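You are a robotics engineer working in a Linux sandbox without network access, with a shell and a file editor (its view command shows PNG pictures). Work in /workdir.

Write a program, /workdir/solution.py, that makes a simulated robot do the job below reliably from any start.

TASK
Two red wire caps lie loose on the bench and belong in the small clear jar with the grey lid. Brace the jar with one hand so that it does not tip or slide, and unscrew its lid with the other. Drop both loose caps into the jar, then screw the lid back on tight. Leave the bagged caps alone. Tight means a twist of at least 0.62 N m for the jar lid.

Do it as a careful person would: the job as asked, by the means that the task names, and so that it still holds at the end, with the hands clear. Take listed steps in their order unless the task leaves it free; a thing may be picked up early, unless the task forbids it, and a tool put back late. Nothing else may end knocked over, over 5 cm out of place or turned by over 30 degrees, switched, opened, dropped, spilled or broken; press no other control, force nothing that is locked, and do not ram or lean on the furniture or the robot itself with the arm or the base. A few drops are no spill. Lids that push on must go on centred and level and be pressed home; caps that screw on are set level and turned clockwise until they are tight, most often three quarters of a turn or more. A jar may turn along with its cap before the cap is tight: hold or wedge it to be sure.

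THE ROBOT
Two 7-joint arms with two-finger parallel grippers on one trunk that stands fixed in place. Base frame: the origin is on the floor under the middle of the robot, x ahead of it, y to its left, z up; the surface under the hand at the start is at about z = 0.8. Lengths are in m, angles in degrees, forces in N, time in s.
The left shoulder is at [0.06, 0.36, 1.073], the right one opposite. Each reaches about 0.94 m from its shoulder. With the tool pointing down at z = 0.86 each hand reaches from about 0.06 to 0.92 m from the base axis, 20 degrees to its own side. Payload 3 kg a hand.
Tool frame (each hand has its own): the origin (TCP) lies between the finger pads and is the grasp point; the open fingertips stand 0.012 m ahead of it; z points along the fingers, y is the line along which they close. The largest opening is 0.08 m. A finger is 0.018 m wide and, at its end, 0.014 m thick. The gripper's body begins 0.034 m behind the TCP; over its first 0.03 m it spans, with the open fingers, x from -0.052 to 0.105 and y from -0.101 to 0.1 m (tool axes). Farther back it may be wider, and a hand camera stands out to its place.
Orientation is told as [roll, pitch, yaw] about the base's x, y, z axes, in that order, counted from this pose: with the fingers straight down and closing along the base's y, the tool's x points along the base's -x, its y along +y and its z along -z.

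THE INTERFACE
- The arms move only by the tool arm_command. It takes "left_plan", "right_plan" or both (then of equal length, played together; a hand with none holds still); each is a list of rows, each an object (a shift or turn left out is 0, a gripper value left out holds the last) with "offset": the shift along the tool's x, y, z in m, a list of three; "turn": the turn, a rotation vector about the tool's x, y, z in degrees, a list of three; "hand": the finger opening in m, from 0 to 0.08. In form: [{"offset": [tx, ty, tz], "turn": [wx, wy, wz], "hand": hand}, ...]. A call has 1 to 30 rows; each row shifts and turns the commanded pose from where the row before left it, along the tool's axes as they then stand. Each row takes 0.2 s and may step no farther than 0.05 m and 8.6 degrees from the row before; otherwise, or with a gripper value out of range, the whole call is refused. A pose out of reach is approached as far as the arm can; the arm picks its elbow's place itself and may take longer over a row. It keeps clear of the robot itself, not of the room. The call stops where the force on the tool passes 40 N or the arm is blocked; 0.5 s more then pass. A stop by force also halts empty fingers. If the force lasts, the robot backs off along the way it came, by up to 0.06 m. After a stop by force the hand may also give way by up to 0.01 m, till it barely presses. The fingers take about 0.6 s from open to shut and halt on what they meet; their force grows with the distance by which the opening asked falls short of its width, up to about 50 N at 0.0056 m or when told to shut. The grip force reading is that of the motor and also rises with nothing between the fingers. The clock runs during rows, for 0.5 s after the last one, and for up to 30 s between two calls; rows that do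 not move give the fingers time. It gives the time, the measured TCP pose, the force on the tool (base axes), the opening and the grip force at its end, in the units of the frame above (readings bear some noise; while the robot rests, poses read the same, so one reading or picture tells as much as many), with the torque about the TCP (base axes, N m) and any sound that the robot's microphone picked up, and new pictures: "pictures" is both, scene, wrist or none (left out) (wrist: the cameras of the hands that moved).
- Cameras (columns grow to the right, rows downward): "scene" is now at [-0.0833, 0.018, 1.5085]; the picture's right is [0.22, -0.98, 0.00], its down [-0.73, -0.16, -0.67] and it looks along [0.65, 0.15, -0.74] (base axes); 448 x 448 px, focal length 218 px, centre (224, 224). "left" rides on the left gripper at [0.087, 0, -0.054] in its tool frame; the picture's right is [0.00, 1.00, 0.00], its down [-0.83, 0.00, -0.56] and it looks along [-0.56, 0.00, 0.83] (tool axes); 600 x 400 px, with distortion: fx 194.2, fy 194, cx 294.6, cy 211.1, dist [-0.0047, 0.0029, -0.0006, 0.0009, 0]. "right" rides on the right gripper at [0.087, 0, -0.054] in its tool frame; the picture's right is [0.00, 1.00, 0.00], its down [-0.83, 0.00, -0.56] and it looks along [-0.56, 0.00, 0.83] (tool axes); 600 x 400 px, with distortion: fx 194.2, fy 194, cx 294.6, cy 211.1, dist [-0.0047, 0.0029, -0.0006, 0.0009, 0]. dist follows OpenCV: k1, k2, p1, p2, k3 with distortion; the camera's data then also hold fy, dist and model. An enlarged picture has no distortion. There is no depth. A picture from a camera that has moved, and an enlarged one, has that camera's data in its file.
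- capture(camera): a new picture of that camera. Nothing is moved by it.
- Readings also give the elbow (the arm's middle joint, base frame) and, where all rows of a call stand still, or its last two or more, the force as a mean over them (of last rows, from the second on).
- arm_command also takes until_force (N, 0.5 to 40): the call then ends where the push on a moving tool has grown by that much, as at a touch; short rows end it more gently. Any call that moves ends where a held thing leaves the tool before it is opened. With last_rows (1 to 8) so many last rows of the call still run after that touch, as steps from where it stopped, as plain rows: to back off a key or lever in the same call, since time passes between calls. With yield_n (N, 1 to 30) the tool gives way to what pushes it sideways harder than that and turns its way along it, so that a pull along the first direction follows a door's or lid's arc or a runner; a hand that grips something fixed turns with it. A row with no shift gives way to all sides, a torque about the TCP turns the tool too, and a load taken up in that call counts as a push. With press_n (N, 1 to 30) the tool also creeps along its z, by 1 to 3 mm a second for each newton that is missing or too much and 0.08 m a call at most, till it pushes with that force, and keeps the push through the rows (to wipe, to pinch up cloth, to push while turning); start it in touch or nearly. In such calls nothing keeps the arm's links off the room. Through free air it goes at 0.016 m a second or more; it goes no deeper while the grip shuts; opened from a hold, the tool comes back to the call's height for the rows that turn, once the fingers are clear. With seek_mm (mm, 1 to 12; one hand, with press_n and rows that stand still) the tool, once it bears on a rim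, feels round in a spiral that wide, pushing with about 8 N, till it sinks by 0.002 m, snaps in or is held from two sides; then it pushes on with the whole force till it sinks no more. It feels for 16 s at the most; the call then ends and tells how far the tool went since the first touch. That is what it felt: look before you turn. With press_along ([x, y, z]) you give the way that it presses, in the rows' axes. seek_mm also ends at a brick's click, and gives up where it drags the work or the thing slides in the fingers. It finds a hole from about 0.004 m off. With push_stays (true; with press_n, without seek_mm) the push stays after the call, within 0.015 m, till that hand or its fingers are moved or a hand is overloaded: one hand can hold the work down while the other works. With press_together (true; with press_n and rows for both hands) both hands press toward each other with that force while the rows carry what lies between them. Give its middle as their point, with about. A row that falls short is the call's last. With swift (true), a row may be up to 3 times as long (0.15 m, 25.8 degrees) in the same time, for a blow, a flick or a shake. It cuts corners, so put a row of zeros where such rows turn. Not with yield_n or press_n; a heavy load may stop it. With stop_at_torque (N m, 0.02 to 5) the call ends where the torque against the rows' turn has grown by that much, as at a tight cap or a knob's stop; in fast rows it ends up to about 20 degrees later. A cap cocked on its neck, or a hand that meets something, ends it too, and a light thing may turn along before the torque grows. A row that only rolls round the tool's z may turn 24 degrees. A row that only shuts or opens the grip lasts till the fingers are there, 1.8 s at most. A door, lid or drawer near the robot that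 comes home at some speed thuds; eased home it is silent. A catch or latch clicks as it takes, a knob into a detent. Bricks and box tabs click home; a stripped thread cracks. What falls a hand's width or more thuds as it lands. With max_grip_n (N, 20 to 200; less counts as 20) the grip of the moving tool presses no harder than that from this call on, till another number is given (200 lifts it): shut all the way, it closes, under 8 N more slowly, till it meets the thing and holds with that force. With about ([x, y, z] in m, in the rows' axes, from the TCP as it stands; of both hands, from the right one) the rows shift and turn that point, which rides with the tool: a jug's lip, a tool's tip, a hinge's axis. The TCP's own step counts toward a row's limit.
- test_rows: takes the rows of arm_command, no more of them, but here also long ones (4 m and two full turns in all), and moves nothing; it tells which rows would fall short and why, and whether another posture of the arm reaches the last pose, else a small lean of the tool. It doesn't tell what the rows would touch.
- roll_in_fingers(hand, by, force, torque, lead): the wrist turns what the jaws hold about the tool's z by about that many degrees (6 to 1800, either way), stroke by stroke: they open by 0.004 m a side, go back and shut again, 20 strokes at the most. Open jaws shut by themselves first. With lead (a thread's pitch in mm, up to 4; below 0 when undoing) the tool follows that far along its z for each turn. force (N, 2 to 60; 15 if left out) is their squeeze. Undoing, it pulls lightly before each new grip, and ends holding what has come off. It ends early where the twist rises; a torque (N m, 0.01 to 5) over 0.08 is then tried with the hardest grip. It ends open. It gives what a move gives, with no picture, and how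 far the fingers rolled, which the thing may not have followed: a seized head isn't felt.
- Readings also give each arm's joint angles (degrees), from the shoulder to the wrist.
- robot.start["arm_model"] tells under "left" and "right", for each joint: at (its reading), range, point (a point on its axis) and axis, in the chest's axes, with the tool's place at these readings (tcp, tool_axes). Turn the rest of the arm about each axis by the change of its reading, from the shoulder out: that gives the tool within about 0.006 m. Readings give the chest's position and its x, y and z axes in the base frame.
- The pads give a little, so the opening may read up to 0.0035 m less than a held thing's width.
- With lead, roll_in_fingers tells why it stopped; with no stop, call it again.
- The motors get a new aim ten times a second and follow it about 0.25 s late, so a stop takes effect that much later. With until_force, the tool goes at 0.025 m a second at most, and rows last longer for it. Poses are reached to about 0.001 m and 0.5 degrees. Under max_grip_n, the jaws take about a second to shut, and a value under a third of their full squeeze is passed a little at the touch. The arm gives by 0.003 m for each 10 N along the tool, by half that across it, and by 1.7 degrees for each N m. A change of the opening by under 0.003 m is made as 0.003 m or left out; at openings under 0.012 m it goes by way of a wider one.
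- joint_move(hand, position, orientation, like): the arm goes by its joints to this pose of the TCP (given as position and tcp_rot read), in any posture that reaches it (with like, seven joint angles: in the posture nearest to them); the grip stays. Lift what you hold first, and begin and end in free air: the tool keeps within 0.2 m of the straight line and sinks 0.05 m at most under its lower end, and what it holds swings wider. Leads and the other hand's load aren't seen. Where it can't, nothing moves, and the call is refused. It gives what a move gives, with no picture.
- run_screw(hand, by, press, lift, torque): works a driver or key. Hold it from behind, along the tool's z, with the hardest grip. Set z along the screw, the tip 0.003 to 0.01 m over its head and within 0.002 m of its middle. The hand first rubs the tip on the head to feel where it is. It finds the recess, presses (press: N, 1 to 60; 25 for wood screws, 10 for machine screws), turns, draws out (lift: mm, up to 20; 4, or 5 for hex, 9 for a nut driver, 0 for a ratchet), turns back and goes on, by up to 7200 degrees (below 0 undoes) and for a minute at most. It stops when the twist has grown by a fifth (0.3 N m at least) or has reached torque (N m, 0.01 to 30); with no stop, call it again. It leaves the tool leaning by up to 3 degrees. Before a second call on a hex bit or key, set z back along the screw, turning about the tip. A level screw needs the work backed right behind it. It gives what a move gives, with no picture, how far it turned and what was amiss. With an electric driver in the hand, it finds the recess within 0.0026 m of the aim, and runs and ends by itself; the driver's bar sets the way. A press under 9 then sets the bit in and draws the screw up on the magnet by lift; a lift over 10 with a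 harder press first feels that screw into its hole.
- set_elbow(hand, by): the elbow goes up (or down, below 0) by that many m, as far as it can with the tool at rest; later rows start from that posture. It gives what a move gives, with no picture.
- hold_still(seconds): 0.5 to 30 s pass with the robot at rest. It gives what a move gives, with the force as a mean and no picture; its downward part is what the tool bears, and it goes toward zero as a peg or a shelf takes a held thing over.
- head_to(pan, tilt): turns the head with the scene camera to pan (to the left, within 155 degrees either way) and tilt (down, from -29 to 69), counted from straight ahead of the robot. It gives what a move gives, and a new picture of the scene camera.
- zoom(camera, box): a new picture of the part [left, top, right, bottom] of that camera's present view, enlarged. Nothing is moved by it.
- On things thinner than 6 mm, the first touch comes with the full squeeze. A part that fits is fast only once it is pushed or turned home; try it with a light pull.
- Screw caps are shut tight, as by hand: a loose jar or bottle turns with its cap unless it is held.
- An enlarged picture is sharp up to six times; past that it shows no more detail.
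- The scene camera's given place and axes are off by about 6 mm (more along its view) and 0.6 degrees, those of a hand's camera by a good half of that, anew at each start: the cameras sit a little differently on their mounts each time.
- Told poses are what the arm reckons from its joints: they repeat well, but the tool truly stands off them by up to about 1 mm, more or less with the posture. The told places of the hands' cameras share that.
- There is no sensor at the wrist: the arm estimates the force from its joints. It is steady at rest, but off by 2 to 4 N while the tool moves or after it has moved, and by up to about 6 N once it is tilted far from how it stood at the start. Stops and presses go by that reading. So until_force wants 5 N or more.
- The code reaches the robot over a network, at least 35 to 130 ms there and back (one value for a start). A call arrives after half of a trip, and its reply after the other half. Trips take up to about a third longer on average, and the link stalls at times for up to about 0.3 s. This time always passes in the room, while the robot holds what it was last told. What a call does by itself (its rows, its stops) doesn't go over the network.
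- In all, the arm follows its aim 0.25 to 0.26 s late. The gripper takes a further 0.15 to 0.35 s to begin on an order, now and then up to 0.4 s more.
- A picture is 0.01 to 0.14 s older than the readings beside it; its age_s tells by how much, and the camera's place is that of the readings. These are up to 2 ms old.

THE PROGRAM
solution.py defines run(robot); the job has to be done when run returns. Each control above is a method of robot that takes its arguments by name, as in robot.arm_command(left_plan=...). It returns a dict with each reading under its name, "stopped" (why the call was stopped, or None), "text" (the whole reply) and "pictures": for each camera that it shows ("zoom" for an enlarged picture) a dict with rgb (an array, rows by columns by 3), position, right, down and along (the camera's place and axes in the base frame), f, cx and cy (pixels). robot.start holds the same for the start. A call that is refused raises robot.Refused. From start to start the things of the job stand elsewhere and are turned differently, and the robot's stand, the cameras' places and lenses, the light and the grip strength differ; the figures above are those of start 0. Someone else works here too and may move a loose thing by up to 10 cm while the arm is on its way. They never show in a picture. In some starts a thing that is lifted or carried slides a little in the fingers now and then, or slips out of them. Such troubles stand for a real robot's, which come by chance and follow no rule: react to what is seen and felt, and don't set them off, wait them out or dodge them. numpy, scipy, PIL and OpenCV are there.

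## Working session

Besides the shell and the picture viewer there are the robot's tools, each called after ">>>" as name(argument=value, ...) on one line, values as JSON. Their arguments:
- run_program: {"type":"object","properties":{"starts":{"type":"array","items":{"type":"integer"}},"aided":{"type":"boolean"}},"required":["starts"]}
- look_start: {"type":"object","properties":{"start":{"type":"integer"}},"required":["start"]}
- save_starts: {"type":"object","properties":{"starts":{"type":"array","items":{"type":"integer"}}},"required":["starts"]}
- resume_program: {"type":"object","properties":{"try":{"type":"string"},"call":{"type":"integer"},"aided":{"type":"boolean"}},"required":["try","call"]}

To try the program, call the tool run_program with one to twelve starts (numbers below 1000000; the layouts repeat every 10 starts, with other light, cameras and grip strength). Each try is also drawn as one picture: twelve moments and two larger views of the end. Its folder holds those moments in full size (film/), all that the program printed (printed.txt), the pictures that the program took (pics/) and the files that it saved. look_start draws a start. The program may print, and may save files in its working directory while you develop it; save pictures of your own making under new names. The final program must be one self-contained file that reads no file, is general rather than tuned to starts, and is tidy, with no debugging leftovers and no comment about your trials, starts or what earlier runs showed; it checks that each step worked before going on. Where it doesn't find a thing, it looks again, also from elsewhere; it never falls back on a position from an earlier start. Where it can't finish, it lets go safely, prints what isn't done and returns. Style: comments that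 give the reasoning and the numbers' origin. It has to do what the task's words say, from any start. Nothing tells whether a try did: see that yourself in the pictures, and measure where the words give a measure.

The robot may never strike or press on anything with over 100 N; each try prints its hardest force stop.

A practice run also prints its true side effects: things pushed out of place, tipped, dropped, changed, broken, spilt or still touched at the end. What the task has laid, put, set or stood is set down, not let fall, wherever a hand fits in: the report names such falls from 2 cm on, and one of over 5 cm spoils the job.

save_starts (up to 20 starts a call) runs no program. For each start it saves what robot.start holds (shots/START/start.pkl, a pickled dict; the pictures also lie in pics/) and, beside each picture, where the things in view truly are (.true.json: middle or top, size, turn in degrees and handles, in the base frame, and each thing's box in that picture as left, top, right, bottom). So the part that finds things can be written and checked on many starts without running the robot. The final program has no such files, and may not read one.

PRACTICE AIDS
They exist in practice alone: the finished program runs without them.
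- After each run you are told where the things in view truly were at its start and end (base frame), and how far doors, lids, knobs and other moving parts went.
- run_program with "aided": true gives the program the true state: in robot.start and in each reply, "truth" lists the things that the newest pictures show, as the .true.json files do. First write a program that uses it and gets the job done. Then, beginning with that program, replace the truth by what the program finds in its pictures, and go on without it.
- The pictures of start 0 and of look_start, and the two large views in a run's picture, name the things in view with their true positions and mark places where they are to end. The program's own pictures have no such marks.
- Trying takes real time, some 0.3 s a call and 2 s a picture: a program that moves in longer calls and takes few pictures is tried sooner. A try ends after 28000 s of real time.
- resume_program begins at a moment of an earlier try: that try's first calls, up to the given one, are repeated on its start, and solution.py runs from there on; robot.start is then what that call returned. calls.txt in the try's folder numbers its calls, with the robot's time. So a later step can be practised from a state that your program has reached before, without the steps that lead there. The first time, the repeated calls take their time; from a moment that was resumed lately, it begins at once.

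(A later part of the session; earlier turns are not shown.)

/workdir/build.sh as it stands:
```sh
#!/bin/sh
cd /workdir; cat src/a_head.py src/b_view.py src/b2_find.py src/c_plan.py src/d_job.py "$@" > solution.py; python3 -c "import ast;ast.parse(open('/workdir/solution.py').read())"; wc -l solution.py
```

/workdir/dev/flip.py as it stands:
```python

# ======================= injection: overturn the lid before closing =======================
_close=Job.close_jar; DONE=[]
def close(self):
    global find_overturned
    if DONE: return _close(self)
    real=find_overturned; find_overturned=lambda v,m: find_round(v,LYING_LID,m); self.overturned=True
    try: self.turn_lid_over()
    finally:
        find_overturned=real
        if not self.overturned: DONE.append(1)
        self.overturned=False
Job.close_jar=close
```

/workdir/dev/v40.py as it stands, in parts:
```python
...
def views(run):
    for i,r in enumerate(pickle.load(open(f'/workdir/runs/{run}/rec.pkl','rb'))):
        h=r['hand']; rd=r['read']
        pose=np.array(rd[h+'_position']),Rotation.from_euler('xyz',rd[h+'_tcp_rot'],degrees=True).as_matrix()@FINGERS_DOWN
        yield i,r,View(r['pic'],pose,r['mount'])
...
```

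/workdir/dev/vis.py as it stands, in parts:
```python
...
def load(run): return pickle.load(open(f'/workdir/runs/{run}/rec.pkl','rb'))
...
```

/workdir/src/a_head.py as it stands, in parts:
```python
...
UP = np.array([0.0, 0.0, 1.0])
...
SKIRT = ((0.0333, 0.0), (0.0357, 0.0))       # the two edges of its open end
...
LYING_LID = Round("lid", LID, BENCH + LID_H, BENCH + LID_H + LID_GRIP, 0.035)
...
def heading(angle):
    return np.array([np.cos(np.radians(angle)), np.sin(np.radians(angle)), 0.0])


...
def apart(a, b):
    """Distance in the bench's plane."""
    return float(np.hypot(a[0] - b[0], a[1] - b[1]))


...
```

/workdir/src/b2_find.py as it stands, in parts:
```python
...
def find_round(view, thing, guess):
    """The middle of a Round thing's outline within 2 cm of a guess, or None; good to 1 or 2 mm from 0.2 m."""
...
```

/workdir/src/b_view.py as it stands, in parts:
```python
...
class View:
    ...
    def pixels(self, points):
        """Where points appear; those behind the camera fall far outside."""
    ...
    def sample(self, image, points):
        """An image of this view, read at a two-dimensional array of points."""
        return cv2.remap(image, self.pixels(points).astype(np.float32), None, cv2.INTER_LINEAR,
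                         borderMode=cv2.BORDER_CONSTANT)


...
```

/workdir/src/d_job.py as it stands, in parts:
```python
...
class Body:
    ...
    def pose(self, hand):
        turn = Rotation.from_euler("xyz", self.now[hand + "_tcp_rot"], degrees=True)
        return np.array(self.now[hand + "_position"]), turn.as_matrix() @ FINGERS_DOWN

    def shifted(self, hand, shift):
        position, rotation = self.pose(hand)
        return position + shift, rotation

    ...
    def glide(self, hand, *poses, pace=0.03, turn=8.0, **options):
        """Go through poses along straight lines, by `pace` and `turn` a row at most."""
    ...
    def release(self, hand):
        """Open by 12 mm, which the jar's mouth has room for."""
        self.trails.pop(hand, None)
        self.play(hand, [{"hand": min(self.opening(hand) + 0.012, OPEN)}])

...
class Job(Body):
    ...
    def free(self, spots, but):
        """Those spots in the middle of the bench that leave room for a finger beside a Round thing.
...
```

```bash
cd /workdir && tail -22 runs/033_start3097/calls.txt | cut -c1-200; cat dev/undo.py | head -40; for r in runs/02[5-7]_* runs/033_*; do python3 - "$r" <<'E'
import sys,pickle,numpy as np
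R=pickle.load(open(sys.argv[1]+'/rec.pkl','rb')); out=[]; prev=None
for r in R:
    J=[t for t in r['truth'] if t['name']=='plastic jar']
    if not J: continue
    k=r['tag'].split('<')[0]
    if prev and k=='survey' and prev[0]=='see_lid':
        d=(np.array(J[0]['centre'])-prev[1]['centre'])[:2]*1000; out.append(f"{'open' if r['open'] else 'SHUT'} {d.round()} {(J[0]['yaw']-prev[1]['yaw']+180)%360-180:.0f}")
    prev=(k,J[0])
print(sys.argv[1][5:],out)
E
done
```

```text
203 286.5 s arm_command
204 287.3 s arm_command
205 288.1 s arm_command
206 288.9 s arm_command
207 289.7 s arm_command
208 290.6 s arm_command
209 291.4 s arm_command
210 292.2 s arm_command
211 293.0 s arm_command
212 293.8 s arm_command
213 294.7 s arm_command
214 295.9 s arm_command
215 296.0 s capture
216 299.2 s arm_command
217 300.6 s arm_command
218 303.2 s joint_move
219 304.4 s arm_command
220 306.2 s arm_command
221 308.3 s arm_command
222 311.3 s joint_move
223 311.4 s capture
224 311.5 s capture

# ======================= measure the breakaway twist =======================
_tighten=Job.tighten
def tighten(self):
    r=_tighten(self)
    if not r: return r
    hand,(first,last)=self.hold.turner,self.hold.swing
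    self.surround_lid(first); idle=self.twist(); self.grip(hand,'lid'); axis=self.pose(hand)[1].T@UP; out=[]
    for k in range(14):
        self.play(hand,[{'turn':(1.5*axis).tolist()}]); out.append(round(float(idle-self.twist()),2))
    log('UNDO',out); print('UNDO',out)
    self.release(hand)
    return _tighten(self)
Job.tighten=tighten
025_start160 ['open [0. 0.] 0']
025_start163 ['open [0. 1.] 0', 'open [0. 0.] 0', 'SHUT [0. 0.] 0']
025_start167 ['open [0. 0.] 0', 'open [0. 0.] 0', 'SHUT [1. 0.] 0']
026_start160 ['open [ 0. -1.] 0', 'open [0. 0.] 0', 'SHUT [0. 0.] 0']
026_start161 ['open [0. 0.] 0']
026_start162 ['open [0. 0.] 0', 'open [0. 0.] 0', 'SHUT [0. 0.] 0']
026_start164 ['open [ 0. -1.] 0', 'open [0. 0.] 0', 'SHUT [ 0. -1.] 0']
026_start165 ['open [0. 0.] 0', 'open [0. 0.] 0', 'SHUT [ 3. -3.] 1']
026_start166 ['open [1. 0.] 0', 'open [ 0. -1.] 0', 'SHUT [0. 0.] 0']
026_start168 ['open [0. 0.] 0', 'open [ 0. -1.] 0', 'SHUT [-4. -2.] -1']
026_start169 ['open [0. 0.] 0', 'open [0. 0.] 0', 'SHUT [0. 0.] 0']
027_start161 ['open [ 0. -1.] 0']
027_start166 ['open [1. 0.] 0', 'SHUT [0. 1.] 0']
027_start170 ['open [0. 0.] 0', 'open [0. 0.] 0', 'SHUT [0. 0.] 0']
027_start171 ['open [0. 0.] 0', 'open [0. 0.] 0', 'SHUT [0. 0.] 0']
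027_start173 ['open [0. 0.] 0', 'SHUT [ 0. -1.] 0']
027_start177 ['open [0. 0.] 0', 'open [0. 0.] 0', 'SHUT [0. 0.] 0']
033_start3005 ['open [0. 0.] 0', 'SHUT [0. 0.] 0']
033_start3007 ['open [0. 0.] 0', 'SHUT [0. 0.] 0']
033_start3011 ['open [0. 0.] 0', 'SHUT [ 0. -1.] 0']
033_start3022 ['open [0. 0.] -1', 'SHUT [0. 0.] 0']
033_start3024 ['open [0. 0.] 0', 'SHUT [0. 0.] 0']
033_start3026 ['open [0. 0.] 0', 'SHUT [0. 0.] 0']
033_start3038 ['open [0. 1.] 0', 'SHUT [0. 0.] 0']
033_start3058 ['open [0. 0.] 0', 'SHUT [-3. -2.] -1']
033_start3060 ['open [0. 0.] 0', 'SHUT [0. 0.] 0']
033_start3072 ['open [0. 0.] 0', 'SHUT [ 0. -1.] 0']
033_start3097 ['open [0. 0.] 0', 'SHUT [ 5. -7.] -21']
033_start3099 ['open [0. 0.] 0', 'SHUT [0. 0.] 0']
```

```bash
cd /workdir && cat > solution.py <<'E'
import numpy as np
from PIL import Image
def run(robot):
    n=[0]
    def show(tag,r):
        c=robot.capture(camera='right'); n[0]+=1
        Image.fromarray(np.asarray(c['pictures']['right']['rgb'],np.uint8)).save(f'u{n[0]}.png')
        T=[(t['name'],t['centre'],t['yaw'],t['tilt']) for t in c['truth'] if t['name'] in('plastic jar','jar lid')]
        print(tag,r['right_position'],r['right_tcp_rot'],r['right_opening'],r['right_force'],r['right_wrist_torque'],T)
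    show('start',robot.start)
    show('open',robot.arm_command(right_plan=[{'hand':0.08}]))
    show('wait',robot.hold_still(seconds=1))
    for k in range(5):
        show('back',robot.arm_command(right_plan=[{'offset':[0,0,-0.01]}]))
E
```

```text
(no output)
```

>>> resume_program(try="033_start3097", call=218, aided=true)

```text
start 3097: the program ran to its end; ended at 312 s after 15 calls; force stops 0; side effects: none; picture: runs/034_start3097/film.png
truly, at the start (base frame, m): plastic jar middle [0.76, 0.103, 0.849], turned -157.0 degrees; wire cap middle [0.65, 0.321, 0.811], turned 48.0 degrees; wire cap middle [0.578, 0.175, 0.811], turned -11.0 degrees; cord hank middle [1.055, -0.158, 1.28], turned 90.0 degrees; jar lid middle [0.76, 0.103, 0.894], turned -157.0 degrees; cord hank middle [1.054, -0.051, 1.27], turned 90.0 degrees; cord hank middle [1.068, -0.283, 1.274], turned 90.0 degrees
truly, at the end (base frame, m): plastic jar middle [0.766, 0.093, 0.849], turned -177.0 degrees; wire cap middle [0.754, 0.112, 0.831], turned 131.0 degrees; wire cap middle [0.748, 0.097, 0.831], turned -129.0 degrees; jar lid middle [0.766, 0.093, 0.895], turned -101.0 degrees; sleeve snip middle [1.039, 0.161, 0.801], turned 87.0 degrees; sleeve snip middle [1.111, 0.169, 0.801], turned -139.0 degrees; pump cord middle [1.14, -0.109, 0.968]; pump cord middle [1.152, 0.176, 0.969]
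start [0.7607, 0.0969, 0.858] [0.6, 86.9, -91.2] 0.0703 [1.3, 2.9, -3.2] [-0.04, 0.21, 0.1] [('plastic jar', [0.761, 0.103, 0.849], -158.0, 0), ('jar lid', [0.761, 0.103, 0.895], -81.0, 0)]
open [0.7607, 0.0968, 0.858] [0.7, 86.9, -91.2] 0.0802 [1.4, 3.1, -3.4] [-0.02, 0.19, 0.07] [('plastic jar', [0.761, 0.103, 0.849], -158.0, 0), ('jar lid', [0.761, 0.103, 0.895], -81.0, 0)]
wait [0.7607, 0.0968, 0.858] [0.7, 86.9, -91.2] 0.0802 [1.5, 3.1, -3.1] [-0.05, 0.19, 0.11] [('plastic jar', [0.761, 0.103, 0.849], -158.0, 0), ('jar lid', [0.761, 0.103, 0.895], -81.0, 0)]
back [0.7607, 0.0872, 0.8589] [0.4, 87.0, -91.4] 0.0802 [1.6, 3.3, -2.9] [-0.13, 0.27, 0.26] [('plastic jar', [0.764, 0.101, 0.849], -164.0, 0), ('jar lid', [0.764, 0.101, 0.895], -88.0, 0)]
back [0.7598, 0.0772, 0.8595] [0.9, 87.0, -91.0] 0.0802 [2.3, 4.1, -3.7] [0.05, 0.26, 0.45] [('plastic jar', [0.766, 0.096, 0.849], -174.0, 0), ('jar lid', [0.766, 0.096, 0.895], -97.0, 0)]
back [0.7601, 0.0674, 0.8604] [0.4, 87.0, -91.5] 0.0802 [1.3, 2.6, -1.9] [-0.08, 0.21, 0.24] [('plastic jar', [0.766, 0.093, 0.849], -177.0, 0), ('jar lid', [0.766, 0.093, 0.895], -101.0, 0)]
back [0.7588, 0.0575, 0.8608] [0.7, 87.0, -91.2] 0.0802 [1.4, 2.5, -3.2] [-0.11, 0.18, 0.13] [('plastic jar', [0.766, 0.093, 0.849], -177.0, 0), ('jar lid', [0.766, 0.093, 0.895], -101.0, 0)]
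back [0.759, 0.0473, 0.8609] [0.9, 87.0, -91.0] 0.0802 [0.9, 2.4, -2.0] [-0.22, 0.18, 0.07] [('plastic jar', [0.766, 0.093, 0.849], -177.0, 0), ('jar lid', [0.766, 0.093, 0.895], -101.0, 0)]
```

```bash
cd /workdir && python3 - <<'E'
from PIL import Image
o=Image.new('RGB',(1500,1000))
for k in range(6):
    im=Image.open(f'runs/034_start3097/u{k+1}.png').crop((150,110,450,400)).resize((500,483),Image.LANCZOS); o.paste(im,(k%3*500,k//3*500))
o.save('dev/o.png')
E
cp final_v1.py solution.py
```

```text
(no output)
```

View /workdir/dev/o.png

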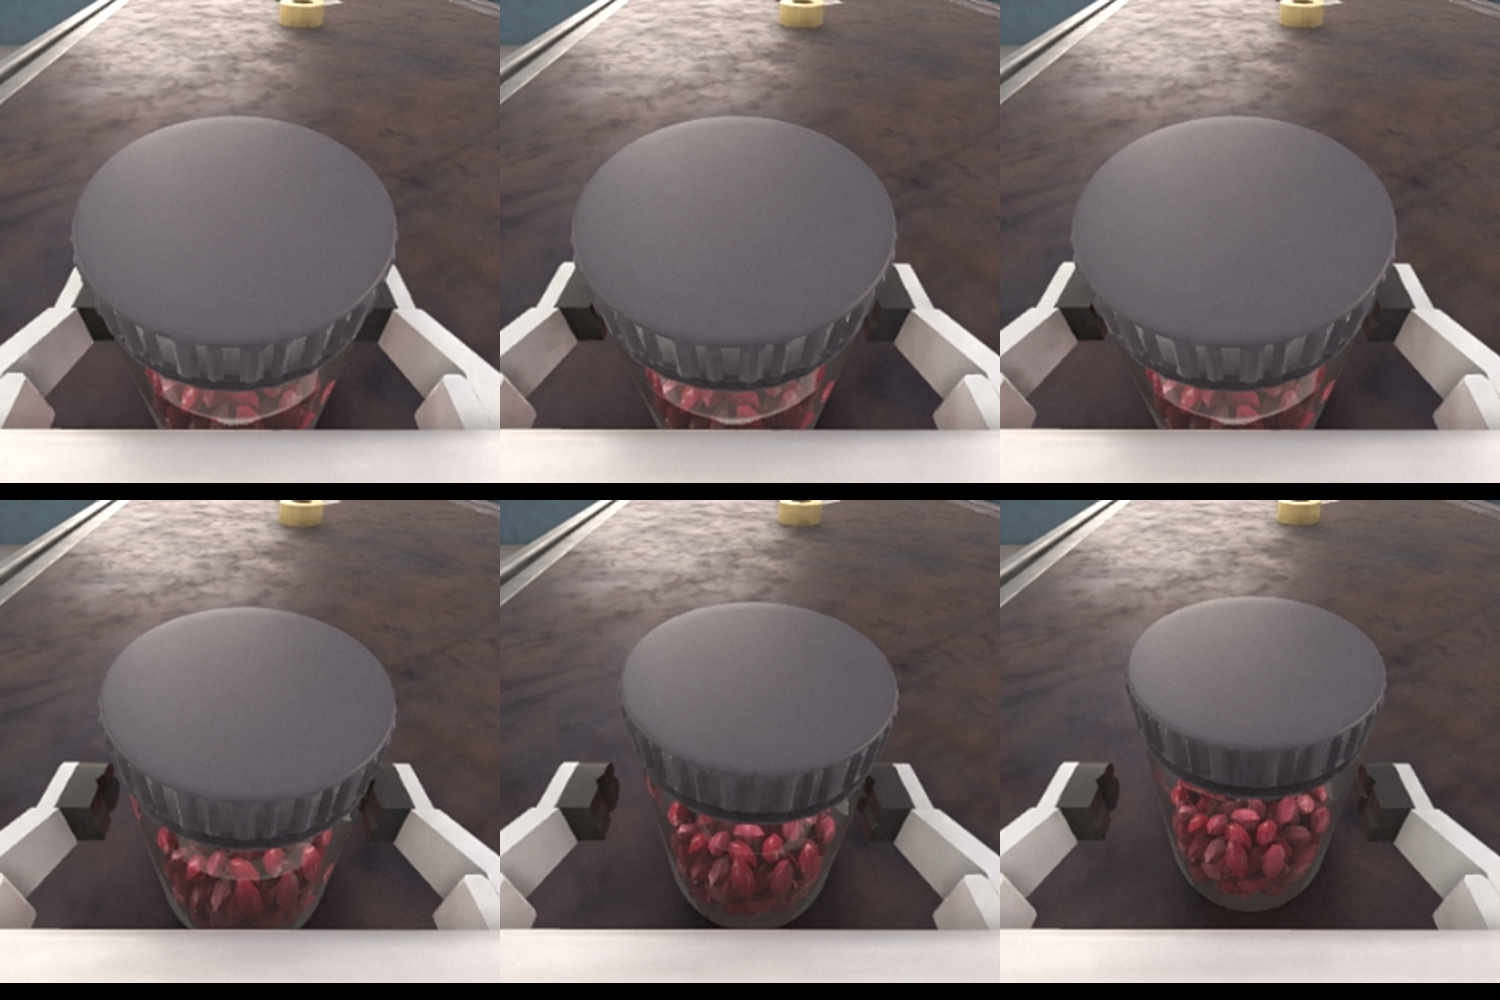

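```bash
cd /workdir && cat > dev/rel.py <<'E'
import numpy as np
def run(robot):
    def show(tag,r):
        c=robot.capture(camera='right')
        T=[(t['centre'],t['yaw'],t['tilt']) for t in c['truth'] if t['name'] in('plastic jar',)]
        print(tag,r['right_position'],r['right_opening'],r['right_grasp_force'],T)
    A=lambda rows,**k: robot.arm_command(right_plan=rows,**k)
    show('open',A([{'hand':0.08}]))
    if MODE=='regrip':
        show('shut',A([{'hand':0.0}],max_grip_n=20)); show('open',A([{'hand':0.08}]))
    if MODE=='up':
        show('up',A([{'offset':[0.005,0,0]}]*3))
    if MODE=='side':
        show('s',A([{'offset':[0,0.003,0]}])); show('s',A([{'offset':[0,-0.006,0]}])); show('s',A([{'offset':[0,0.003,0]}]))
    show('back',A([{'offset':[0,0,-0.015]}]*5))
E
(echo "MODE='regrip'"; cat dev/rel.py) > solution.py
```

```text
(no output)
```

>>> resume_program(try="033_start3097", call=218, aided=true)

```text
start 3097: the program ran to its end; ended at 309 s after 8 calls; force stops 0; side effects: none; picture: runs/035_start3097/film.png
truly, at the start (base frame, m): plastic jar middle [0.76, 0.103, 0.849], turned -157.0 degrees; wire cap middle [0.65, 0.321, 0.811], turned 48.0 degrees; wire cap middle [0.578, 0.175, 0.811], turned -11.0 degrees; cord hank middle [1.055, -0.158, 1.28], turned 90.0 degrees; jar lid middle [0.76, 0.103, 0.894], turned -157.0 degrees; cord hank middle [1.054, -0.051, 1.27], turned 90.0 degrees; cord hank middle [1.068, -0.283, 1.274], turned 90.0 degrees
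truly, at the end (base frame, m): plastic jar middle [0.767, 0.093, 0.849], turned 179.0 degrees; wire cap middle [0.755, 0.113, 0.831], turned 125.0 degrees; wire cap middle [0.748, 0.097, 0.831], turned -128.0 degrees; jar lid middle [0.767, 0.093, 0.895], turned -104.0 degrees; sleeve snip middle [1.039, 0.161, 0.801], turned 87.0 degrees; sleeve snip middle [1.111, 0.169, 0.801], turned -139.0 degrees; pump cord middle [1.14, -0.109, 0.968]; pump cord middle [1.152, 0.176, 0.969]
open [0.7608, 0.0968, 0.858] 0.0802 0.1 [([0.761, 0.103, 0.849], -158.0, 0)]
shut [0.7607, 0.0968, 0.858] 0.0707 18.5 [([0.761, 0.103, 0.849], -158.0, 0)]
open [0.7607, 0.0968, 0.858] 0.0802 0.0 [([0.761, 0.103, 0.849], -158.0, 0)]
back [0.7581, 0.0219, 0.8624] 0.0802 0.1 [([0.767, 0.093, 0.849], 179.0, 0)]
```

```bash
cd /workdir && (echo "MODE='up'"; cat dev/rel.py) > solution.py
```

```text
(no output)
```

>>> resume_program(try="033_start3097", call=218, aided=true)

```text
start 3097: the program ran to its end; ended at 308 s after 6 calls; force stops 0; side effects: none; picture: runs/036_start3097/film.png
truly, at the start (base frame, m): plastic jar middle [0.76, 0.103, 0.849], turned -157.0 degrees; wire cap middle [0.65, 0.321, 0.811], turned 48.0 degrees; wire cap middle [0.578, 0.175, 0.811], turned -11.0 degrees; cord hank middle [1.055, -0.158, 1.28], turned 90.0 degrees; jar lid middle [0.76, 0.103, 0.894], turned -157.0 degrees; cord hank middle [1.054, -0.051, 1.27], turned 90.0 degrees; cord hank middle [1.068, -0.283, 1.274], turned 90.0 degrees
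truly, at the end (base frame, m): plastic jar middle [0.761, 0.103, 0.849], turned -158.0 degrees; wire cap middle [0.742, 0.116, 0.831], turned 150.0 degrees; wire cap middle [0.743, 0.1, 0.831], turned -109.0 degrees; jar lid middle [0.761, 0.103, 0.895], turned -81.0 degrees; sleeve snip middle [1.039, 0.161, 0.801], turned 87.0 degrees; sleeve snip middle [1.111, 0.169, 0.801], turned -139.0 degrees; pump cord middle [1.14, -0.109, 0.968]; pump cord middle [1.152, 0.176, 0.969]; pump cord middle [1.178, -0.006, 1.025]
open [0.7608, 0.0968, 0.858] 0.0802 0.1 [([0.761, 0.103, 0.849], -158.0, 0)]
up [0.7612, 0.0971, 0.8738] 0.0802 0.1 [([0.761, 0.103, 0.849], -158.0, 0)]
back [0.7583, 0.0228, 0.8774] 0.0802 0.0 [([0.761, 0.103, 0.849], -158.0, 0)]
```

```bash
cd /workdir && (echo "MODE='side'"; cat dev/rel.py) > solution.py
```

```text
(no output)
```

>>> resume_program(try="033_start3097", call=218, aided=true)

```text
start 3097: the program ran to its end; ended at 309 s after 10 calls; force stops 0; side effects: none; picture: runs/037_start3097/film.png
truly, at the start (base frame, m): plastic jar middle [0.76, 0.103, 0.849], turned -157.0 degrees; wire cap middle [0.65, 0.321, 0.811], turned 48.0 degrees; wire cap middle [0.578, 0.175, 0.811], turned -11.0 degrees; cord hank middle [1.055, -0.158, 1.28], turned 90.0 degrees; jar lid middle [0.76, 0.103, 0.894], turned -157.0 degrees; cord hank middle [1.054, -0.051, 1.27], turned 90.0 degrees; cord hank middle [1.068, -0.283, 1.274], turned 90.0 degrees
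truly, at the end (base frame, m): plastic jar middle [0.761, 0.103, 0.849], turned -158.0 degrees; wire cap middle [0.742, 0.116, 0.831], turned 150.0 degrees; wire cap middle [0.743, 0.1, 0.831], turned -108.0 degrees; jar lid middle [0.761, 0.103, 0.895], turned -81.0 degrees; sleeve snip middle [1.039, 0.161, 0.801], turned 87.0 degrees; sleeve snip middle [1.111, 0.169, 0.801], turned -139.0 degrees; pump cord middle [1.14, -0.109, 0.968]; pump cord middle [1.152, 0.176, 0.969]
open [0.7608, 0.0968, 0.858] 0.0802 0.1 [([0.761, 0.103, 0.849], -158.0, 0)]
s [0.7634, 0.0966, 0.858] 0.0802 0.1 [([0.761, 0.103, 0.849], -158.0, 0)]
s [0.7579, 0.0969, 0.858] 0.0802 0.0 [([0.761, 0.103, 0.849], -158.0, 0)]
s [0.7611, 0.0966, 0.8578] 0.0802 0.1 [([0.761, 0.103, 0.849], -158.0, 0)]
back [0.7578, 0.0219, 0.8625] 0.0802 0.0 [([0.761, 0.103, 0.849], -158.0, 0)]
```

```bash
cd /workdir && tail -9 runs/033_start3058/calls.txt; grep -m1 plan_hold runs/033_start3058/log.txt; cat > dev/rel.py <<'E'
import numpy as np
def run(robot):
    def show(tag,r):
        c=robot.capture(camera=H)
        T=[(t['centre'],t['yaw'],t['tilt']) for t in c['truth'] if t['name'] in('plastic jar',)]
        print(tag,r[H+'_position'],r[H+'_opening'],r[H+'_grasp_force'],T)
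    A=lambda rows,**k: robot.arm_command(**{H+'_plan':rows},**k)
    show('open',A([{'hand':0.08}]))
    if MODE=='up': show('up',A([{'offset':[0.01,0,-0.001]}]))
    show('back',A([{'offset':[0,0,-0.015]}]*5))
E
(echo "MODE='up'; H='right'"; cat dev/rel.py) > solution.py
```

```text
228 297.6 s arm_command
229 298.9 s arm_command
230 301.4 s joint_move
231 302.4 s arm_command
232 303.9 s arm_command
233 305.9 s arm_command
234 308.6 s joint_move
235 308.7 s capture
236 308.8 s capture
[  37.1] #9 plan_hold [0.6979 0.0158] Hold(brace='right', yaw=85.50957386256185, near=38.0, far=30.0) 0.3s
```

>>> resume_program(try="033_start3097", call=218, aided=true)

```text
start 3097: the program ran to its end; ended at 307 s after 6 calls; force stops 0; side effects: none; picture: runs/038_start3097/film.png
truly, at the start (base frame, m): plastic jar middle [0.76, 0.103, 0.849], turned -157.0 degrees; wire cap middle [0.65, 0.321, 0.811], turned 48.0 degrees; wire cap middle [0.578, 0.175, 0.811], turned -11.0 degrees; cord hank middle [1.055, -0.158, 1.28], turned 90.0 degrees; jar lid middle [0.76, 0.103, 0.894], turned -157.0 degrees; cord hank middle [1.054, -0.051, 1.27], turned 90.0 degrees; cord hank middle [1.068, -0.283, 1.274], turned 90.0 degrees
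truly, at the end (base frame, m): plastic jar middle [0.761, 0.103, 0.849], turned -158.0 degrees; wire cap middle [0.742, 0.116, 0.831], turned 150.0 degrees; wire cap middle [0.743, 0.1, 0.831], turned -108.0 degrees; jar lid middle [0.761, 0.103, 0.895], turned -81.0 degrees; sleeve snip middle [1.039, 0.161, 0.801], turned 87.0 degrees; sleeve snip middle [1.111, 0.169, 0.801], turned -139.0 degrees; pump cord middle [1.14, -0.109, 0.968]; pump cord middle [1.152, 0.176, 0.969]; pump cord middle [1.178, -0.006, 1.025]
open [0.7608, 0.0968, 0.858] 0.0802 0.1 [([0.761, 0.103, 0.849], -158.0, 0)]
up [0.7601, 0.0962, 0.8682] 0.0802 0.1 [([0.761, 0.103, 0.849], -158.0, 0)]
back [0.7582, 0.021, 0.8721] 0.0802 0.1 [([0.761, 0.103, 0.849], -158.0, 0)]
```

>>> resume_program(try="033_start3058", call=230, aided=true)

```text
start 3058: the program ran to its end; ended at 305 s after 6 calls; force stops 0; side effects: none; picture: runs/039_start3058/film.png
truly, at the start (base frame, m): plastic jar middle [0.698, 0.015, 0.849], turned -95.0 degrees; wire cap middle [0.49, 0.134, 0.811], turned -115.0 degrees; wire cap middle [0.654, 0.378, 0.811], turned 61.0 degrees; jar lid middle [0.698, 0.015, 0.894], turned -95.0 degrees; cord hank middle [1.01, 0.223, 1.276], turned 90.0 degrees; cord hank middle [1.013, 0.347, 1.264], turned 90.0 degrees; cord hank middle [1.004, 0.115, 1.267], turned 90.0 degrees; cord hank middle [1.005, -0.208, 1.28], turned 90.0 degrees; cord hank middle [1.004, -0.101, 1.27], turned 90.0 degrees
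truly, at the end (base frame, m): plastic jar middle [0.695, 0.014, 0.849], turned -97.0 degrees; wire cap middle [0.706, -0.002, 0.832], turned -114.0 degrees; wire cap middle [0.707, 0.017, 0.836], turned 115.0 degrees; jar lid middle [0.695, 0.014, 0.895], turned -20.0 degrees; sleeve snip middle [0.989, 0.111, 0.801], turned 87.0 degrees; pump cord middle [1.09, -0.159, 0.968]; sleeve snip middle [1.061, 0.119, 0.801], turned -139.0 degrees
open [0.6984, 0.0096, 0.8583] 0.0799 0.1 [([0.695, 0.014, 0.849], -97.0, 0)]
up [0.6983, 0.0085, 0.8684] 0.0799 0.1 [([0.695, 0.014, 0.849], -97.0, 0)]
back [0.6924, -0.0657, 0.8729] 0.0799 0.0 [([0.695, 0.014, 0.849], -97.0, 0)]
```

```bash
cd /workdir && python3 - <<'E'
p='src/d_job.py'; s=open(p).read()
s=s.replace('''        self.release(hand)
        self.glide(hand, self.shifted(hand, -0.075 * heading(self.hold.yaw)), pace=0.015)
''','''        self.release(hand)
        # Drawn straight back, a pad can drag the jar round; lifted a little first, it comes free.
        self.glide(hand, *(self.shifted(hand, 0.01 * UP - back * heading(self.hold.yaw)) for back in (0.001, 0.075)),
                   pace=0.015)
''')
open(p,'w').write(s)
E
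./build.sh dev/hook.py dev/flip.py
```

```text
1615 solution.py
```

>>> run_program(starts=[161,160,181,180,182,186,188,185], aided=true)

```text
start 161: the program ran to its end; ended at 476 s after 332 calls; force stops 0; side effects: none; picture: runs/040_start161/film.png
truly, at the start (base frame, m): plastic jar middle [0.763, -0.117, 0.849], turned -156.0 degrees; wire cap middle [0.679, 0.259, 0.811], turned 62.0 degrees; wire cap middle [0.75, 0.31, 0.811], turned 164.0 degrees; jar lid middle [0.763, -0.117, 0.894], turned -156.0 degrees; cord hank middle [1.018, -0.333, 1.274], turned 90.0 degrees; cord hank middle [1.005, -0.208, 1.28], turned 90.0 degrees
truly, at the end (base frame, m): plastic jar middle [0.763, -0.116, 0.849], turned -156.0 degrees; wire cap middle [0.747, -0.118, 0.831], turned 103.0 degrees; wire cap middle [0.757, -0.117, 0.836], turned 72.0 degrees; jar lid middle [0.763, -0.116, 0.895], turned -125.0 degrees
Looking again, since the lid lies the other way up.
Both caps are in the jar, and its lid is tight.
t 476.0 cpu 25

start 160: the program ran to its end; ended at 516 s after 357 calls; force stops 0; side effects: none; picture: runs/040_start160/film.png
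truly, at the start (base frame, m): plastic jar middle [0.663, -0.162, 0.849], turned 78.0 degrees; wire cap middle [0.544, 0.478, 0.811], turned -49.0 degrees; wire cap middle [0.747, 0.234, 0.811], turned 141.0 degrees; jar lid middle [0.663, -0.162, 0.894], turned 78.0 degrees; cord hank middle [1.018, -0.233, 1.274], turned 90.0 degrees; cord hank middle [1.015, -0.401, 1.269], turned 90.0 degrees; cord hank middle [1.005, -0.108, 1.28], turned 90.0 degrees
truly, at the end (base frame, m): plastic jar middle [0.663, -0.161, 0.849], turned 79.0 degrees; wire cap middle [0.658, -0.146, 0.83], turned -121.0 degrees; wire cap middle [0.643, -0.157, 0.831], turned 80.0 degrees; jar lid middle [0.663, -0.161, 0.895], turned 147.0 degrees
Looking again, since the cap is not where it was.
Looking again, since the lid lies the other way up.
Both caps are in the jar, and its lid is tight.
t 516.2 cpu 26

start 181: the program ran to its end; ended at 495 s after 348 calls; force stops 0; side effects: none; picture: runs/040_start181/film.png
truly, at the start (base frame, m): plastic jar middle [0.763, -0.117, 0.849], turned -156.0 degrees; wire cap middle [0.679, 0.259, 0.811], turned 62.0 degrees; wire cap middle [0.75, 0.31, 0.811], turned 164.0 degrees; jar lid middle [0.763, -0.117, 0.894], turned -156.0 degrees; cord hank middle [1.005, -0.209, 1.28], turned 90.0 degrees; cord hank middle [1.004, -0.101, 1.27], turned 90.0 degrees; cord hank middle [1.017, -0.334, 1.274], turned 90.0 degrees; cord hank middle [1.005, 0.005, 1.273], turned 90.0 degrees
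truly, at the end (base frame, m): plastic jar middle [0.762, -0.117, 0.849], turned -156.0 degrees; wire cap middle [0.747, -0.118, 0.832], turned 160.0 degrees; wire cap middle [0.757, -0.117, 0.836], turned 132.0 degrees; jar lid middle [0.762, -0.117, 0.895], turned -109.0 degrees
Looking again, since the cap is not where it was.
Looking again, since the lid lies the other way up.
Both caps are in the jar, and its lid is tight.
t 494.9 cpu 27

start 180: the program ran to its end; ended at 526 s after 354 calls; force stops 0; side effects: none; picture: runs/040_start180/film.png
truly, at the start (base frame, m): plastic jar middle [0.663, -0.162, 0.849], turned 78.0 degrees; wire cap middle [0.544, 0.478, 0.811], turned -49.0 degrees; wire cap middle [0.747, 0.234, 0.811], turned 141.0 degrees; jar lid middle [0.663, -0.162, 0.894], turned 78.0 degrees; cord hank middle [1.004, 0.215, 1.267], turned 90.0 degrees; cord hank middle [1.01, 0.323, 1.276], turned 90.0 degrees; cord hank middle [1.005, 0.105, 1.273], turned 90.0 degrees
truly, at the end (base frame, m): plastic jar middle [0.664, -0.164, 0.849], turned 88.0 degrees; wire cap middle [0.659, -0.16, 0.832], turned -124.0 degrees; wire cap middle [0.65, -0.147, 0.832], turned 88.0 degrees; jar lid middle [0.664, -0.164, 0.895], turned 143.0 degrees
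Looking again, since the cap is not where it was.
Looking again, since the lid lies the other way up.
Both caps are in the jar, and its lid is tight.
t 526.0 cpu 36

start 182: the program ran to its end; ended at 523 s after 362 calls; force stops 0; side effects: none; picture: runs/040_start182/film.png
truly, at the start (base frame, m): plastic jar middle [0.857, -0.044, 0.849], turned -34.0 degrees; wire cap middle [0.641, 0.358, 0.811], turned 179.0 degrees; wire cap middle [0.719, -0.038, 0.811], turned 44.0 degrees; cord hank middle [1.017, -0.284, 1.274], turned 90.0 degrees; cord hank middle [1.005, -0.159, 1.28], turned 90.0 degrees; cord hank middle [1.015, -0.452, 1.269], turned 90.0 degrees
truly, at the end (base frame, m): plastic jar middle [0.855, -0.044, 0.849], turned -35.0 degrees; wire cap middle [0.863, -0.043, 0.84], turned 159.0 degrees
Looking again, since the left hand did not get where it should (stopped in row 5 (left hand): the held thing left the tool; the commanded pose is now the measured one).
Looking again, since the lid lies the other way up.
Both caps are in the jar, and its lid is tight.
t 523.2 cpu 29

start 186: the program ran to its end; ended at 440 s after 311 calls; force stops 0; side effects: none; picture: runs/040_start186/film.png
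truly, at the start (base frame, m): plastic jar middle [0.56, -0.21, 0.849], turned -13.0 degrees; wire cap middle [0.779, 0.171, 0.811], turned 76.0 degrees; wire cap middle [0.793, -0.019, 0.811], turned -47.0 degrees; jar lid middle [0.56, -0.21, 0.894], turned -13.0 degrees; cord hank middle [1.004, 0.165, 1.267], turned 90.0 degrees; cord hank middle [1.01, 0.273, 1.276], turned 90.0 degrees; cord hank middle [1.005, 0.055, 1.273], turned 90.0 degrees; cord hank middle [1.013, 0.397, 1.264], turned 90.0 degrees; cord hank middle [1.004, -0.051, 1.27], turned 90.0 degrees
truly, at the end (base frame, m): plastic jar middle [0.559, -0.21, 0.849], turned -14.0 degrees; wire cap middle [0.563, -0.204, 0.832], turned 110.0 degrees; wire cap middle [0.579, -0.209, 0.832], turned -84.0 degrees; jar lid middle [0.559, -0.21, 0.895], turned 61.0 degrees
Looking again, since the lid lies the other way up.
Both caps are in the jar, and its lid is tight.
t 439.7 cpu 22

start 188: the program ran to its end; ended at 475 s after 325 calls; force stops 0; side effects: none; picture: runs/040_start188/film.png
truly, at the start (base frame, m): plastic jar middle [0.698, 0.015, 0.849], turned -95.0 degrees; wire cap middle [0.49, 0.134, 0.811], turned -115.0 degrees; wire cap middle [0.654, 0.378, 0.811], turned 61.0 degrees; jar lid middle [0.698, 0.015, 0.894], turned -95.0 degrees
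truly, at the end (base frame, m): plastic jar middle [0.699, 0.014, 0.849], turned -94.0 degrees; wire cap middle [0.695, 0.0, 0.831], turned -27.0 degrees; wire cap middle [0.715, 0.026, 0.833], turned -169.0 degrees; jar lid middle [0.699, 0.014, 0.895], turned -12.0 degrees
Looking again, since the lid lies the other way up.
Both caps are in the jar, and its lid is tight.
t 474.4 cpu 25

start 185: the program ran to its end; ended at 862 s after 568 calls; force stops 0; side effects: none; picture: runs/040_start185/film.png
truly, at the start (base frame, m): plastic jar middle [0.557, -0.05, 0.849], turned 88.0 degrees; wire cap middle [0.638, 0.232, 0.811], turned -162.0 degrees; wire cap middle [0.826, 0.193, 0.811], turned -27.0 degrees; cord hank middle [0.955, -0.209, 1.28], turned 90.0 degrees; cord hank middle [0.967, -0.334, 1.274], turned 90.0 degrees; cord hank middle [0.954, -0.101, 1.27], turned 90.0 degrees; jar lid middle [0.557, -0.05, 0.894], turned 88.0 degrees; cord hank middle [0.965, -0.502, 1.269], turned 90.0 degrees; cord hank middle [0.955, 0.005, 1.273], turned 90.0 degrees
truly, at the end (base frame, m): plastic jar middle [0.567, -0.071, 0.849], turned 89.0 degrees; wire cap middle [0.561, -0.08, 0.832], turned 162.0 degrees; wire cap middle [0.571, -0.057, 0.832], turned 8.0 degrees; jar lid middle [0.562, 0.104, 0.807], turned -111.0 degrees
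Looking again, since the cap is not where it was.
Looking again, since the lid lies the other way up.
Looking again, since the lid lies the other way up.
Looking again, since the lid lies the other way up.
Looking again, since the lid lies the other way up.
Looking again, since the lid lies the other way up.
Looking again, since the lid lies the other way up.
Looking again, since the lid lies the other way up.
Looking again, since the lid lies the other way up.
Looking again, since the lid lies the other way up.
Looking again, since the lid lies the other way up.
Looking again, since the lid lies the other way up.
Looking again, since the lid lies the other way up.
Looking again, since the lid lies the other way up.
Looking again, since the lid lies the other way up.
Looking again, since the lid is not where it should be.
Looking again, since the lid lies the other way up.
Looking again, since the lid lies the other way up.
Looking again, since the lid lies the other way up.
Looking again, since the lid lies the other way up.
Giving up, since there were too many setbacks.
Not done: the lid is not screwed on tight.
t 862.3 cpu 96
```

```bash
cd /workdir && cat > dev/v47.py <<'E'
exec(open('/workdir/dev/v40.py').read().split("if __name__")[0])
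tiles=[]
for i,r,v in views(sys.argv[1]):
    L=[t for t in r['truth'] if t['name']=='jar lid']
    if r['tag'].startswith('locate<pick_up') and L and L[0]['centre'][2]<.83:
        c=np.array(L[0]['centre']); f=find_round(v,LYING_LID._replace(shape=SKIRT),c); q=None
        if f is not None:
            s=np.median(v.sample(v.rgb.mean(axis=2),f+np.multiply.outer((0.008,0.029),[heading(a) for a in range(0,360,10)])),axis=1); q=round(float(s[1]/s[0]),2)
        print(i,L[0]['tilt'],c,v.position.round(2),q)
        if len(tiles)<12:
            p=v.pixels(c); x,y=int(p[0]),int(p[1]); im=np.pad(v.rgb,((100,100),(100,100),(0,0)))[y+30:y+170,x+30:x+170]
            tiles.append(cv2.resize(np.clip(im*1.8,0,255).astype(np.uint8),(300,300),interpolation=cv2.INTER_CUBIC))
while len(tiles)%4: tiles.append(0*tiles[0])
Image.fromarray(np.vstack([np.hstack(tiles[k:k+4]) for k in range(0,len(tiles),4)])).save('/workdir/dev/o.png')
E
python3 dev/v47.py 040_start185 | head -50
```

```text
37 0 [0.565 0.108 0.807] [0.48 0.15 0.95] 0.97
38 0 [0.565 0.108 0.807] [0.48 0.15 0.91] 0.97
48 180 [0.56  0.105 0.807] [0.56 0.21 0.91] 0.76
52 180 [0.56  0.105 0.807] [0.48 0.15 0.95] 0.77
53 180 [0.56  0.105 0.807] [0.48 0.15 0.91] 0.83
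62 180 [0.56  0.105 0.807] [0.56 0.21 0.91] 0.76
66 180 [0.56  0.105 0.807] [0.48 0.15 0.95] 0.78
67 180 [0.56  0.105 0.807] [0.48 0.15 0.91] 0.85
76 180 [0.56  0.105 0.807] [0.56 0.21 0.91] 0.76
80 180 [0.56  0.105 0.807] [0.48 0.15 0.95] 0.77
81 180 [0.56  0.105 0.807] [0.48 0.15 0.91] 0.83
90 180 [0.56  0.105 0.807] [0.55 0.21 0.91] 0.76
94 180 [0.56  0.105 0.807] [0.48 0.15 0.95] 0.79
95 180 [0.56  0.105 0.807] [0.48 0.15 0.91] 0.84
104 180 [0.56  0.105 0.807] [0.56 0.21 0.91] 0.77
108 180 [0.56  0.105 0.807] [0.48 0.15 0.95] 0.78
109 180 [0.56  0.105 0.807] [0.48 0.15 0.91] 0.82
118 180 [0.56  0.105 0.807] [0.56 0.21 0.91] 0.75
122 180 [0.56  0.105 0.807] [0.48 0.14 0.95] 0.78
123 180 [0.56  0.105 0.807] [0.48 0.15 0.91] 0.84
132 180 [0.56  0.105 0.807] [0.56 0.21 0.91] 0.78
136 180 [0.56  0.105 0.807] [0.48 0.15 0.95] 0.76
137 180 [0.56  0.105 0.807] [0.48 0.15 0.91] 0.83
146 180 [0.56  0.105 0.807] [0.56 0.21 0.91] 0.76
147 180 [0.56  0.105 0.807] [0.56 0.21 0.87] 0.95
158 180 [0.562 0.104 0.807] [0.56 0.21 0.91] 0.76
162 180 [0.562 0.104 0.807] [0.48 0.15 0.95] 0.76
163 180 [0.562 0.104 0.807] [0.48 0.15 0.91] 0.81
172 180 [0.562 0.104 0.807] [0.56 0.21 0.91] 0.77
176 180 [0.562 0.104 0.807] [0.48 0.15 0.95] 0.79
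177 180 [0.562 0.104 0.807] [0.48 0.15 0.91] 0.83
```

View /workdir/dev/o.png

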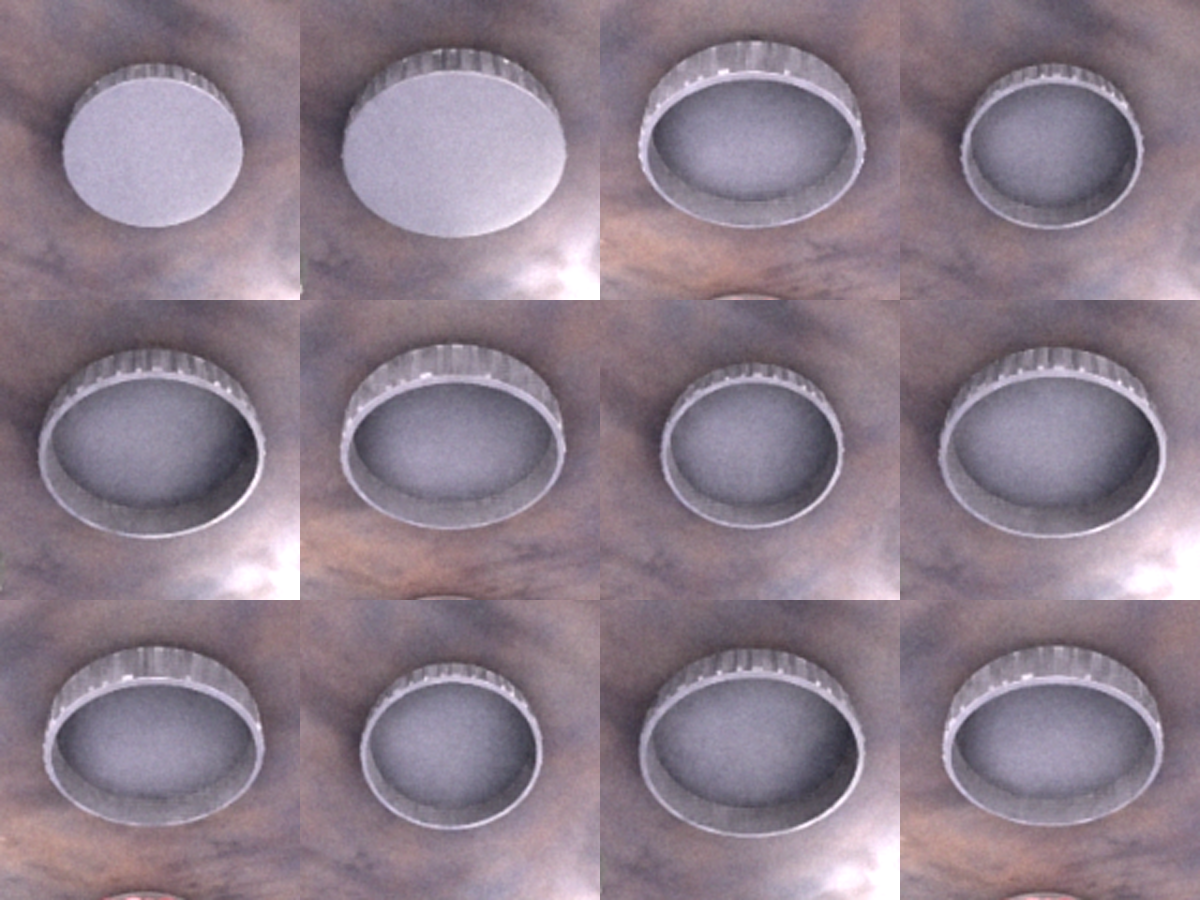

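```bash
cd /workdir && cat > dev/v48.py <<'E'
exec(open('/workdir/dev/v40.py').read().split("if __name__")[0])
import glob,os
rng=np.random.default_rng(0)
F=[]
for p in sorted(glob.glob('/workdir/runs/0*')):
  if os.path.exists(p+'/rec.pkl'):
    try:
      for i,r,v in views(os.path.basename(p)):
        L=[t for t in r['truth'] if t['name']=='jar lid']
        if r['tag'].startswith('locate<pick_up') and L and L[0]['centre'][2]<0.82 and apart(L[0]['centre'],v.pose[0])<.02:
            c=np.array(L[0]['centre']); f=find_round(v,LYING_LID._replace(shape=SKIRT),c+np.r_[rng.normal(0,.002,2),0])
            if f is None: print('none',p,i,L[0]['tilt']); continue
            radii=np.array([.008,.020,.026,.029,.030,.031,.032,.033,.034,.035,.036])
            s=v.sample(v.rgb.mean(axis=2),f+np.multiply.outer(radii,[heading(a) for a in range(0,360,10)]))
            F.append((L[0]['tilt']>150,v.pose[0][2]>.88,s,p[-12:],i))
    except KeyError as e: pass
pickle.dump(F,open('/workdir/dev/lidF.pkl','wb'))
E
python3 dev/v48.py; cat > dev/v49.py <<'E'
import pickle,numpy as np
F=pickle.load(open('/workdir/dev/lidF.pkl','rb'))
feats={'old':lambda s:np.median(s[3])/np.median(s[0]),
 'rim/30':lambda s:np.median(s[7:].max(0)/s[4]),
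 'rim/29':lambda s:np.median(s[7:].max(0)/s[3]),
 'rim34/29':lambda s:np.median(s[8]/s[3]),
 'rim*mid/29^2':lambda s:np.median(s[7:].max(0)*s[0]/s[3]**2),
 'rim34*mid/29^2':lambda s:np.median(s[8]*s[0]/s[3]**2),
 'p25 rim/29':lambda s:np.percentile(s[7:].max(0)/s[3],25)}
for n,f in feats.items():
    for hi in (1,0):
        print(f'{n:16}','high' if hi else 'low ',*[(up,len(q),np.percentile(q,[0,2,50,98,100]).round(2)) for up in (0,1) for q in [[f(x[2]) for x in F if x[0]==up and x[1]==hi]]])
E
python3 dev/v49.py
```

```text
old              high (0, 141, array([0.96, 0.97, 1.  , 1.06, 1.07])) (1, 63, array([0.54, 0.54, 0.66, 0.79, 0.83]))
old              low  (0, 141, array([0.85, 0.87, 1.  , 1.06, 1.08])) (1, 32, array([0.55, 0.56, 0.7 , 0.89, 0.95]))
rim/30           high (0, 141, array([0.93, 0.98, 1.01, 1.04, 1.05])) (1, 63, array([1.4 , 1.48, 1.63, 1.9 , 1.94]))
rim/30           low  (0, 141, array([0.91, 0.94, 1.01, 1.04, 1.05])) (1, 32, array([1.48, 1.51, 1.63, 1.89, 1.91]))
rim/29           high (0, 141, array([0.93, 0.97, 1.02, 1.04, 1.05])) (1, 63, array([1.39, 1.41, 1.63, 1.89, 1.91]))
rim/29           low  (0, 141, array([0.91, 0.94, 1.01, 1.05, 1.06])) (1, 32, array([1.49, 1.5 , 1.64, 1.88, 1.89]))
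rim34/29         high (0, 141, array([0.73, 0.91, 1.01, 1.03, 1.03])) (1, 63, array([0.94, 1.19, 1.52, 1.67, 1.72]))
rim34/29         low  (0, 141, array([0.77, 0.86, 0.99, 1.04, 1.04])) (1, 32, array([1.18, 1.21, 1.5 , 1.72, 1.74]))
rim*mid/29^2     high (0, 141, array([0.88, 0.96, 1.01, 1.05, 1.06])) (1, 63, array([1.65, 1.9 , 2.39, 3.36, 3.4 ]))
rim*mid/29^2     low  (0, 141, array([0.87, 0.94, 1.02, 1.07, 1.1 ])) (1, 32, array([1.76, 1.83, 2.18, 3.23, 3.32]))
rim34*mid/29^2   high (0, 141, array([0.68, 0.9 , 1.  , 1.05, 1.05])) (1, 63, array([1.1 , 1.65, 2.17, 2.9 , 2.94]))
rim34*mid/29^2   low  (0, 141, array([0.75, 0.87, 0.99, 1.05, 1.06])) (1, 32, array([1.62, 1.7 , 2.03, 2.85, 2.96]))
p25 rim/29       high (0, 141, array([0.91, 0.94, 1.  , 1.02, 1.02])) (1, 63, array([1.16, 1.22, 1.44, 1.64, 1.65]))
p25 rim/29       low  (0, 141, array([0.89, 0.9 , 0.99, 1.02, 1.03])) (1, 32, array([1.23, 1.31, 1.44, 1.61, 1.62]))
```

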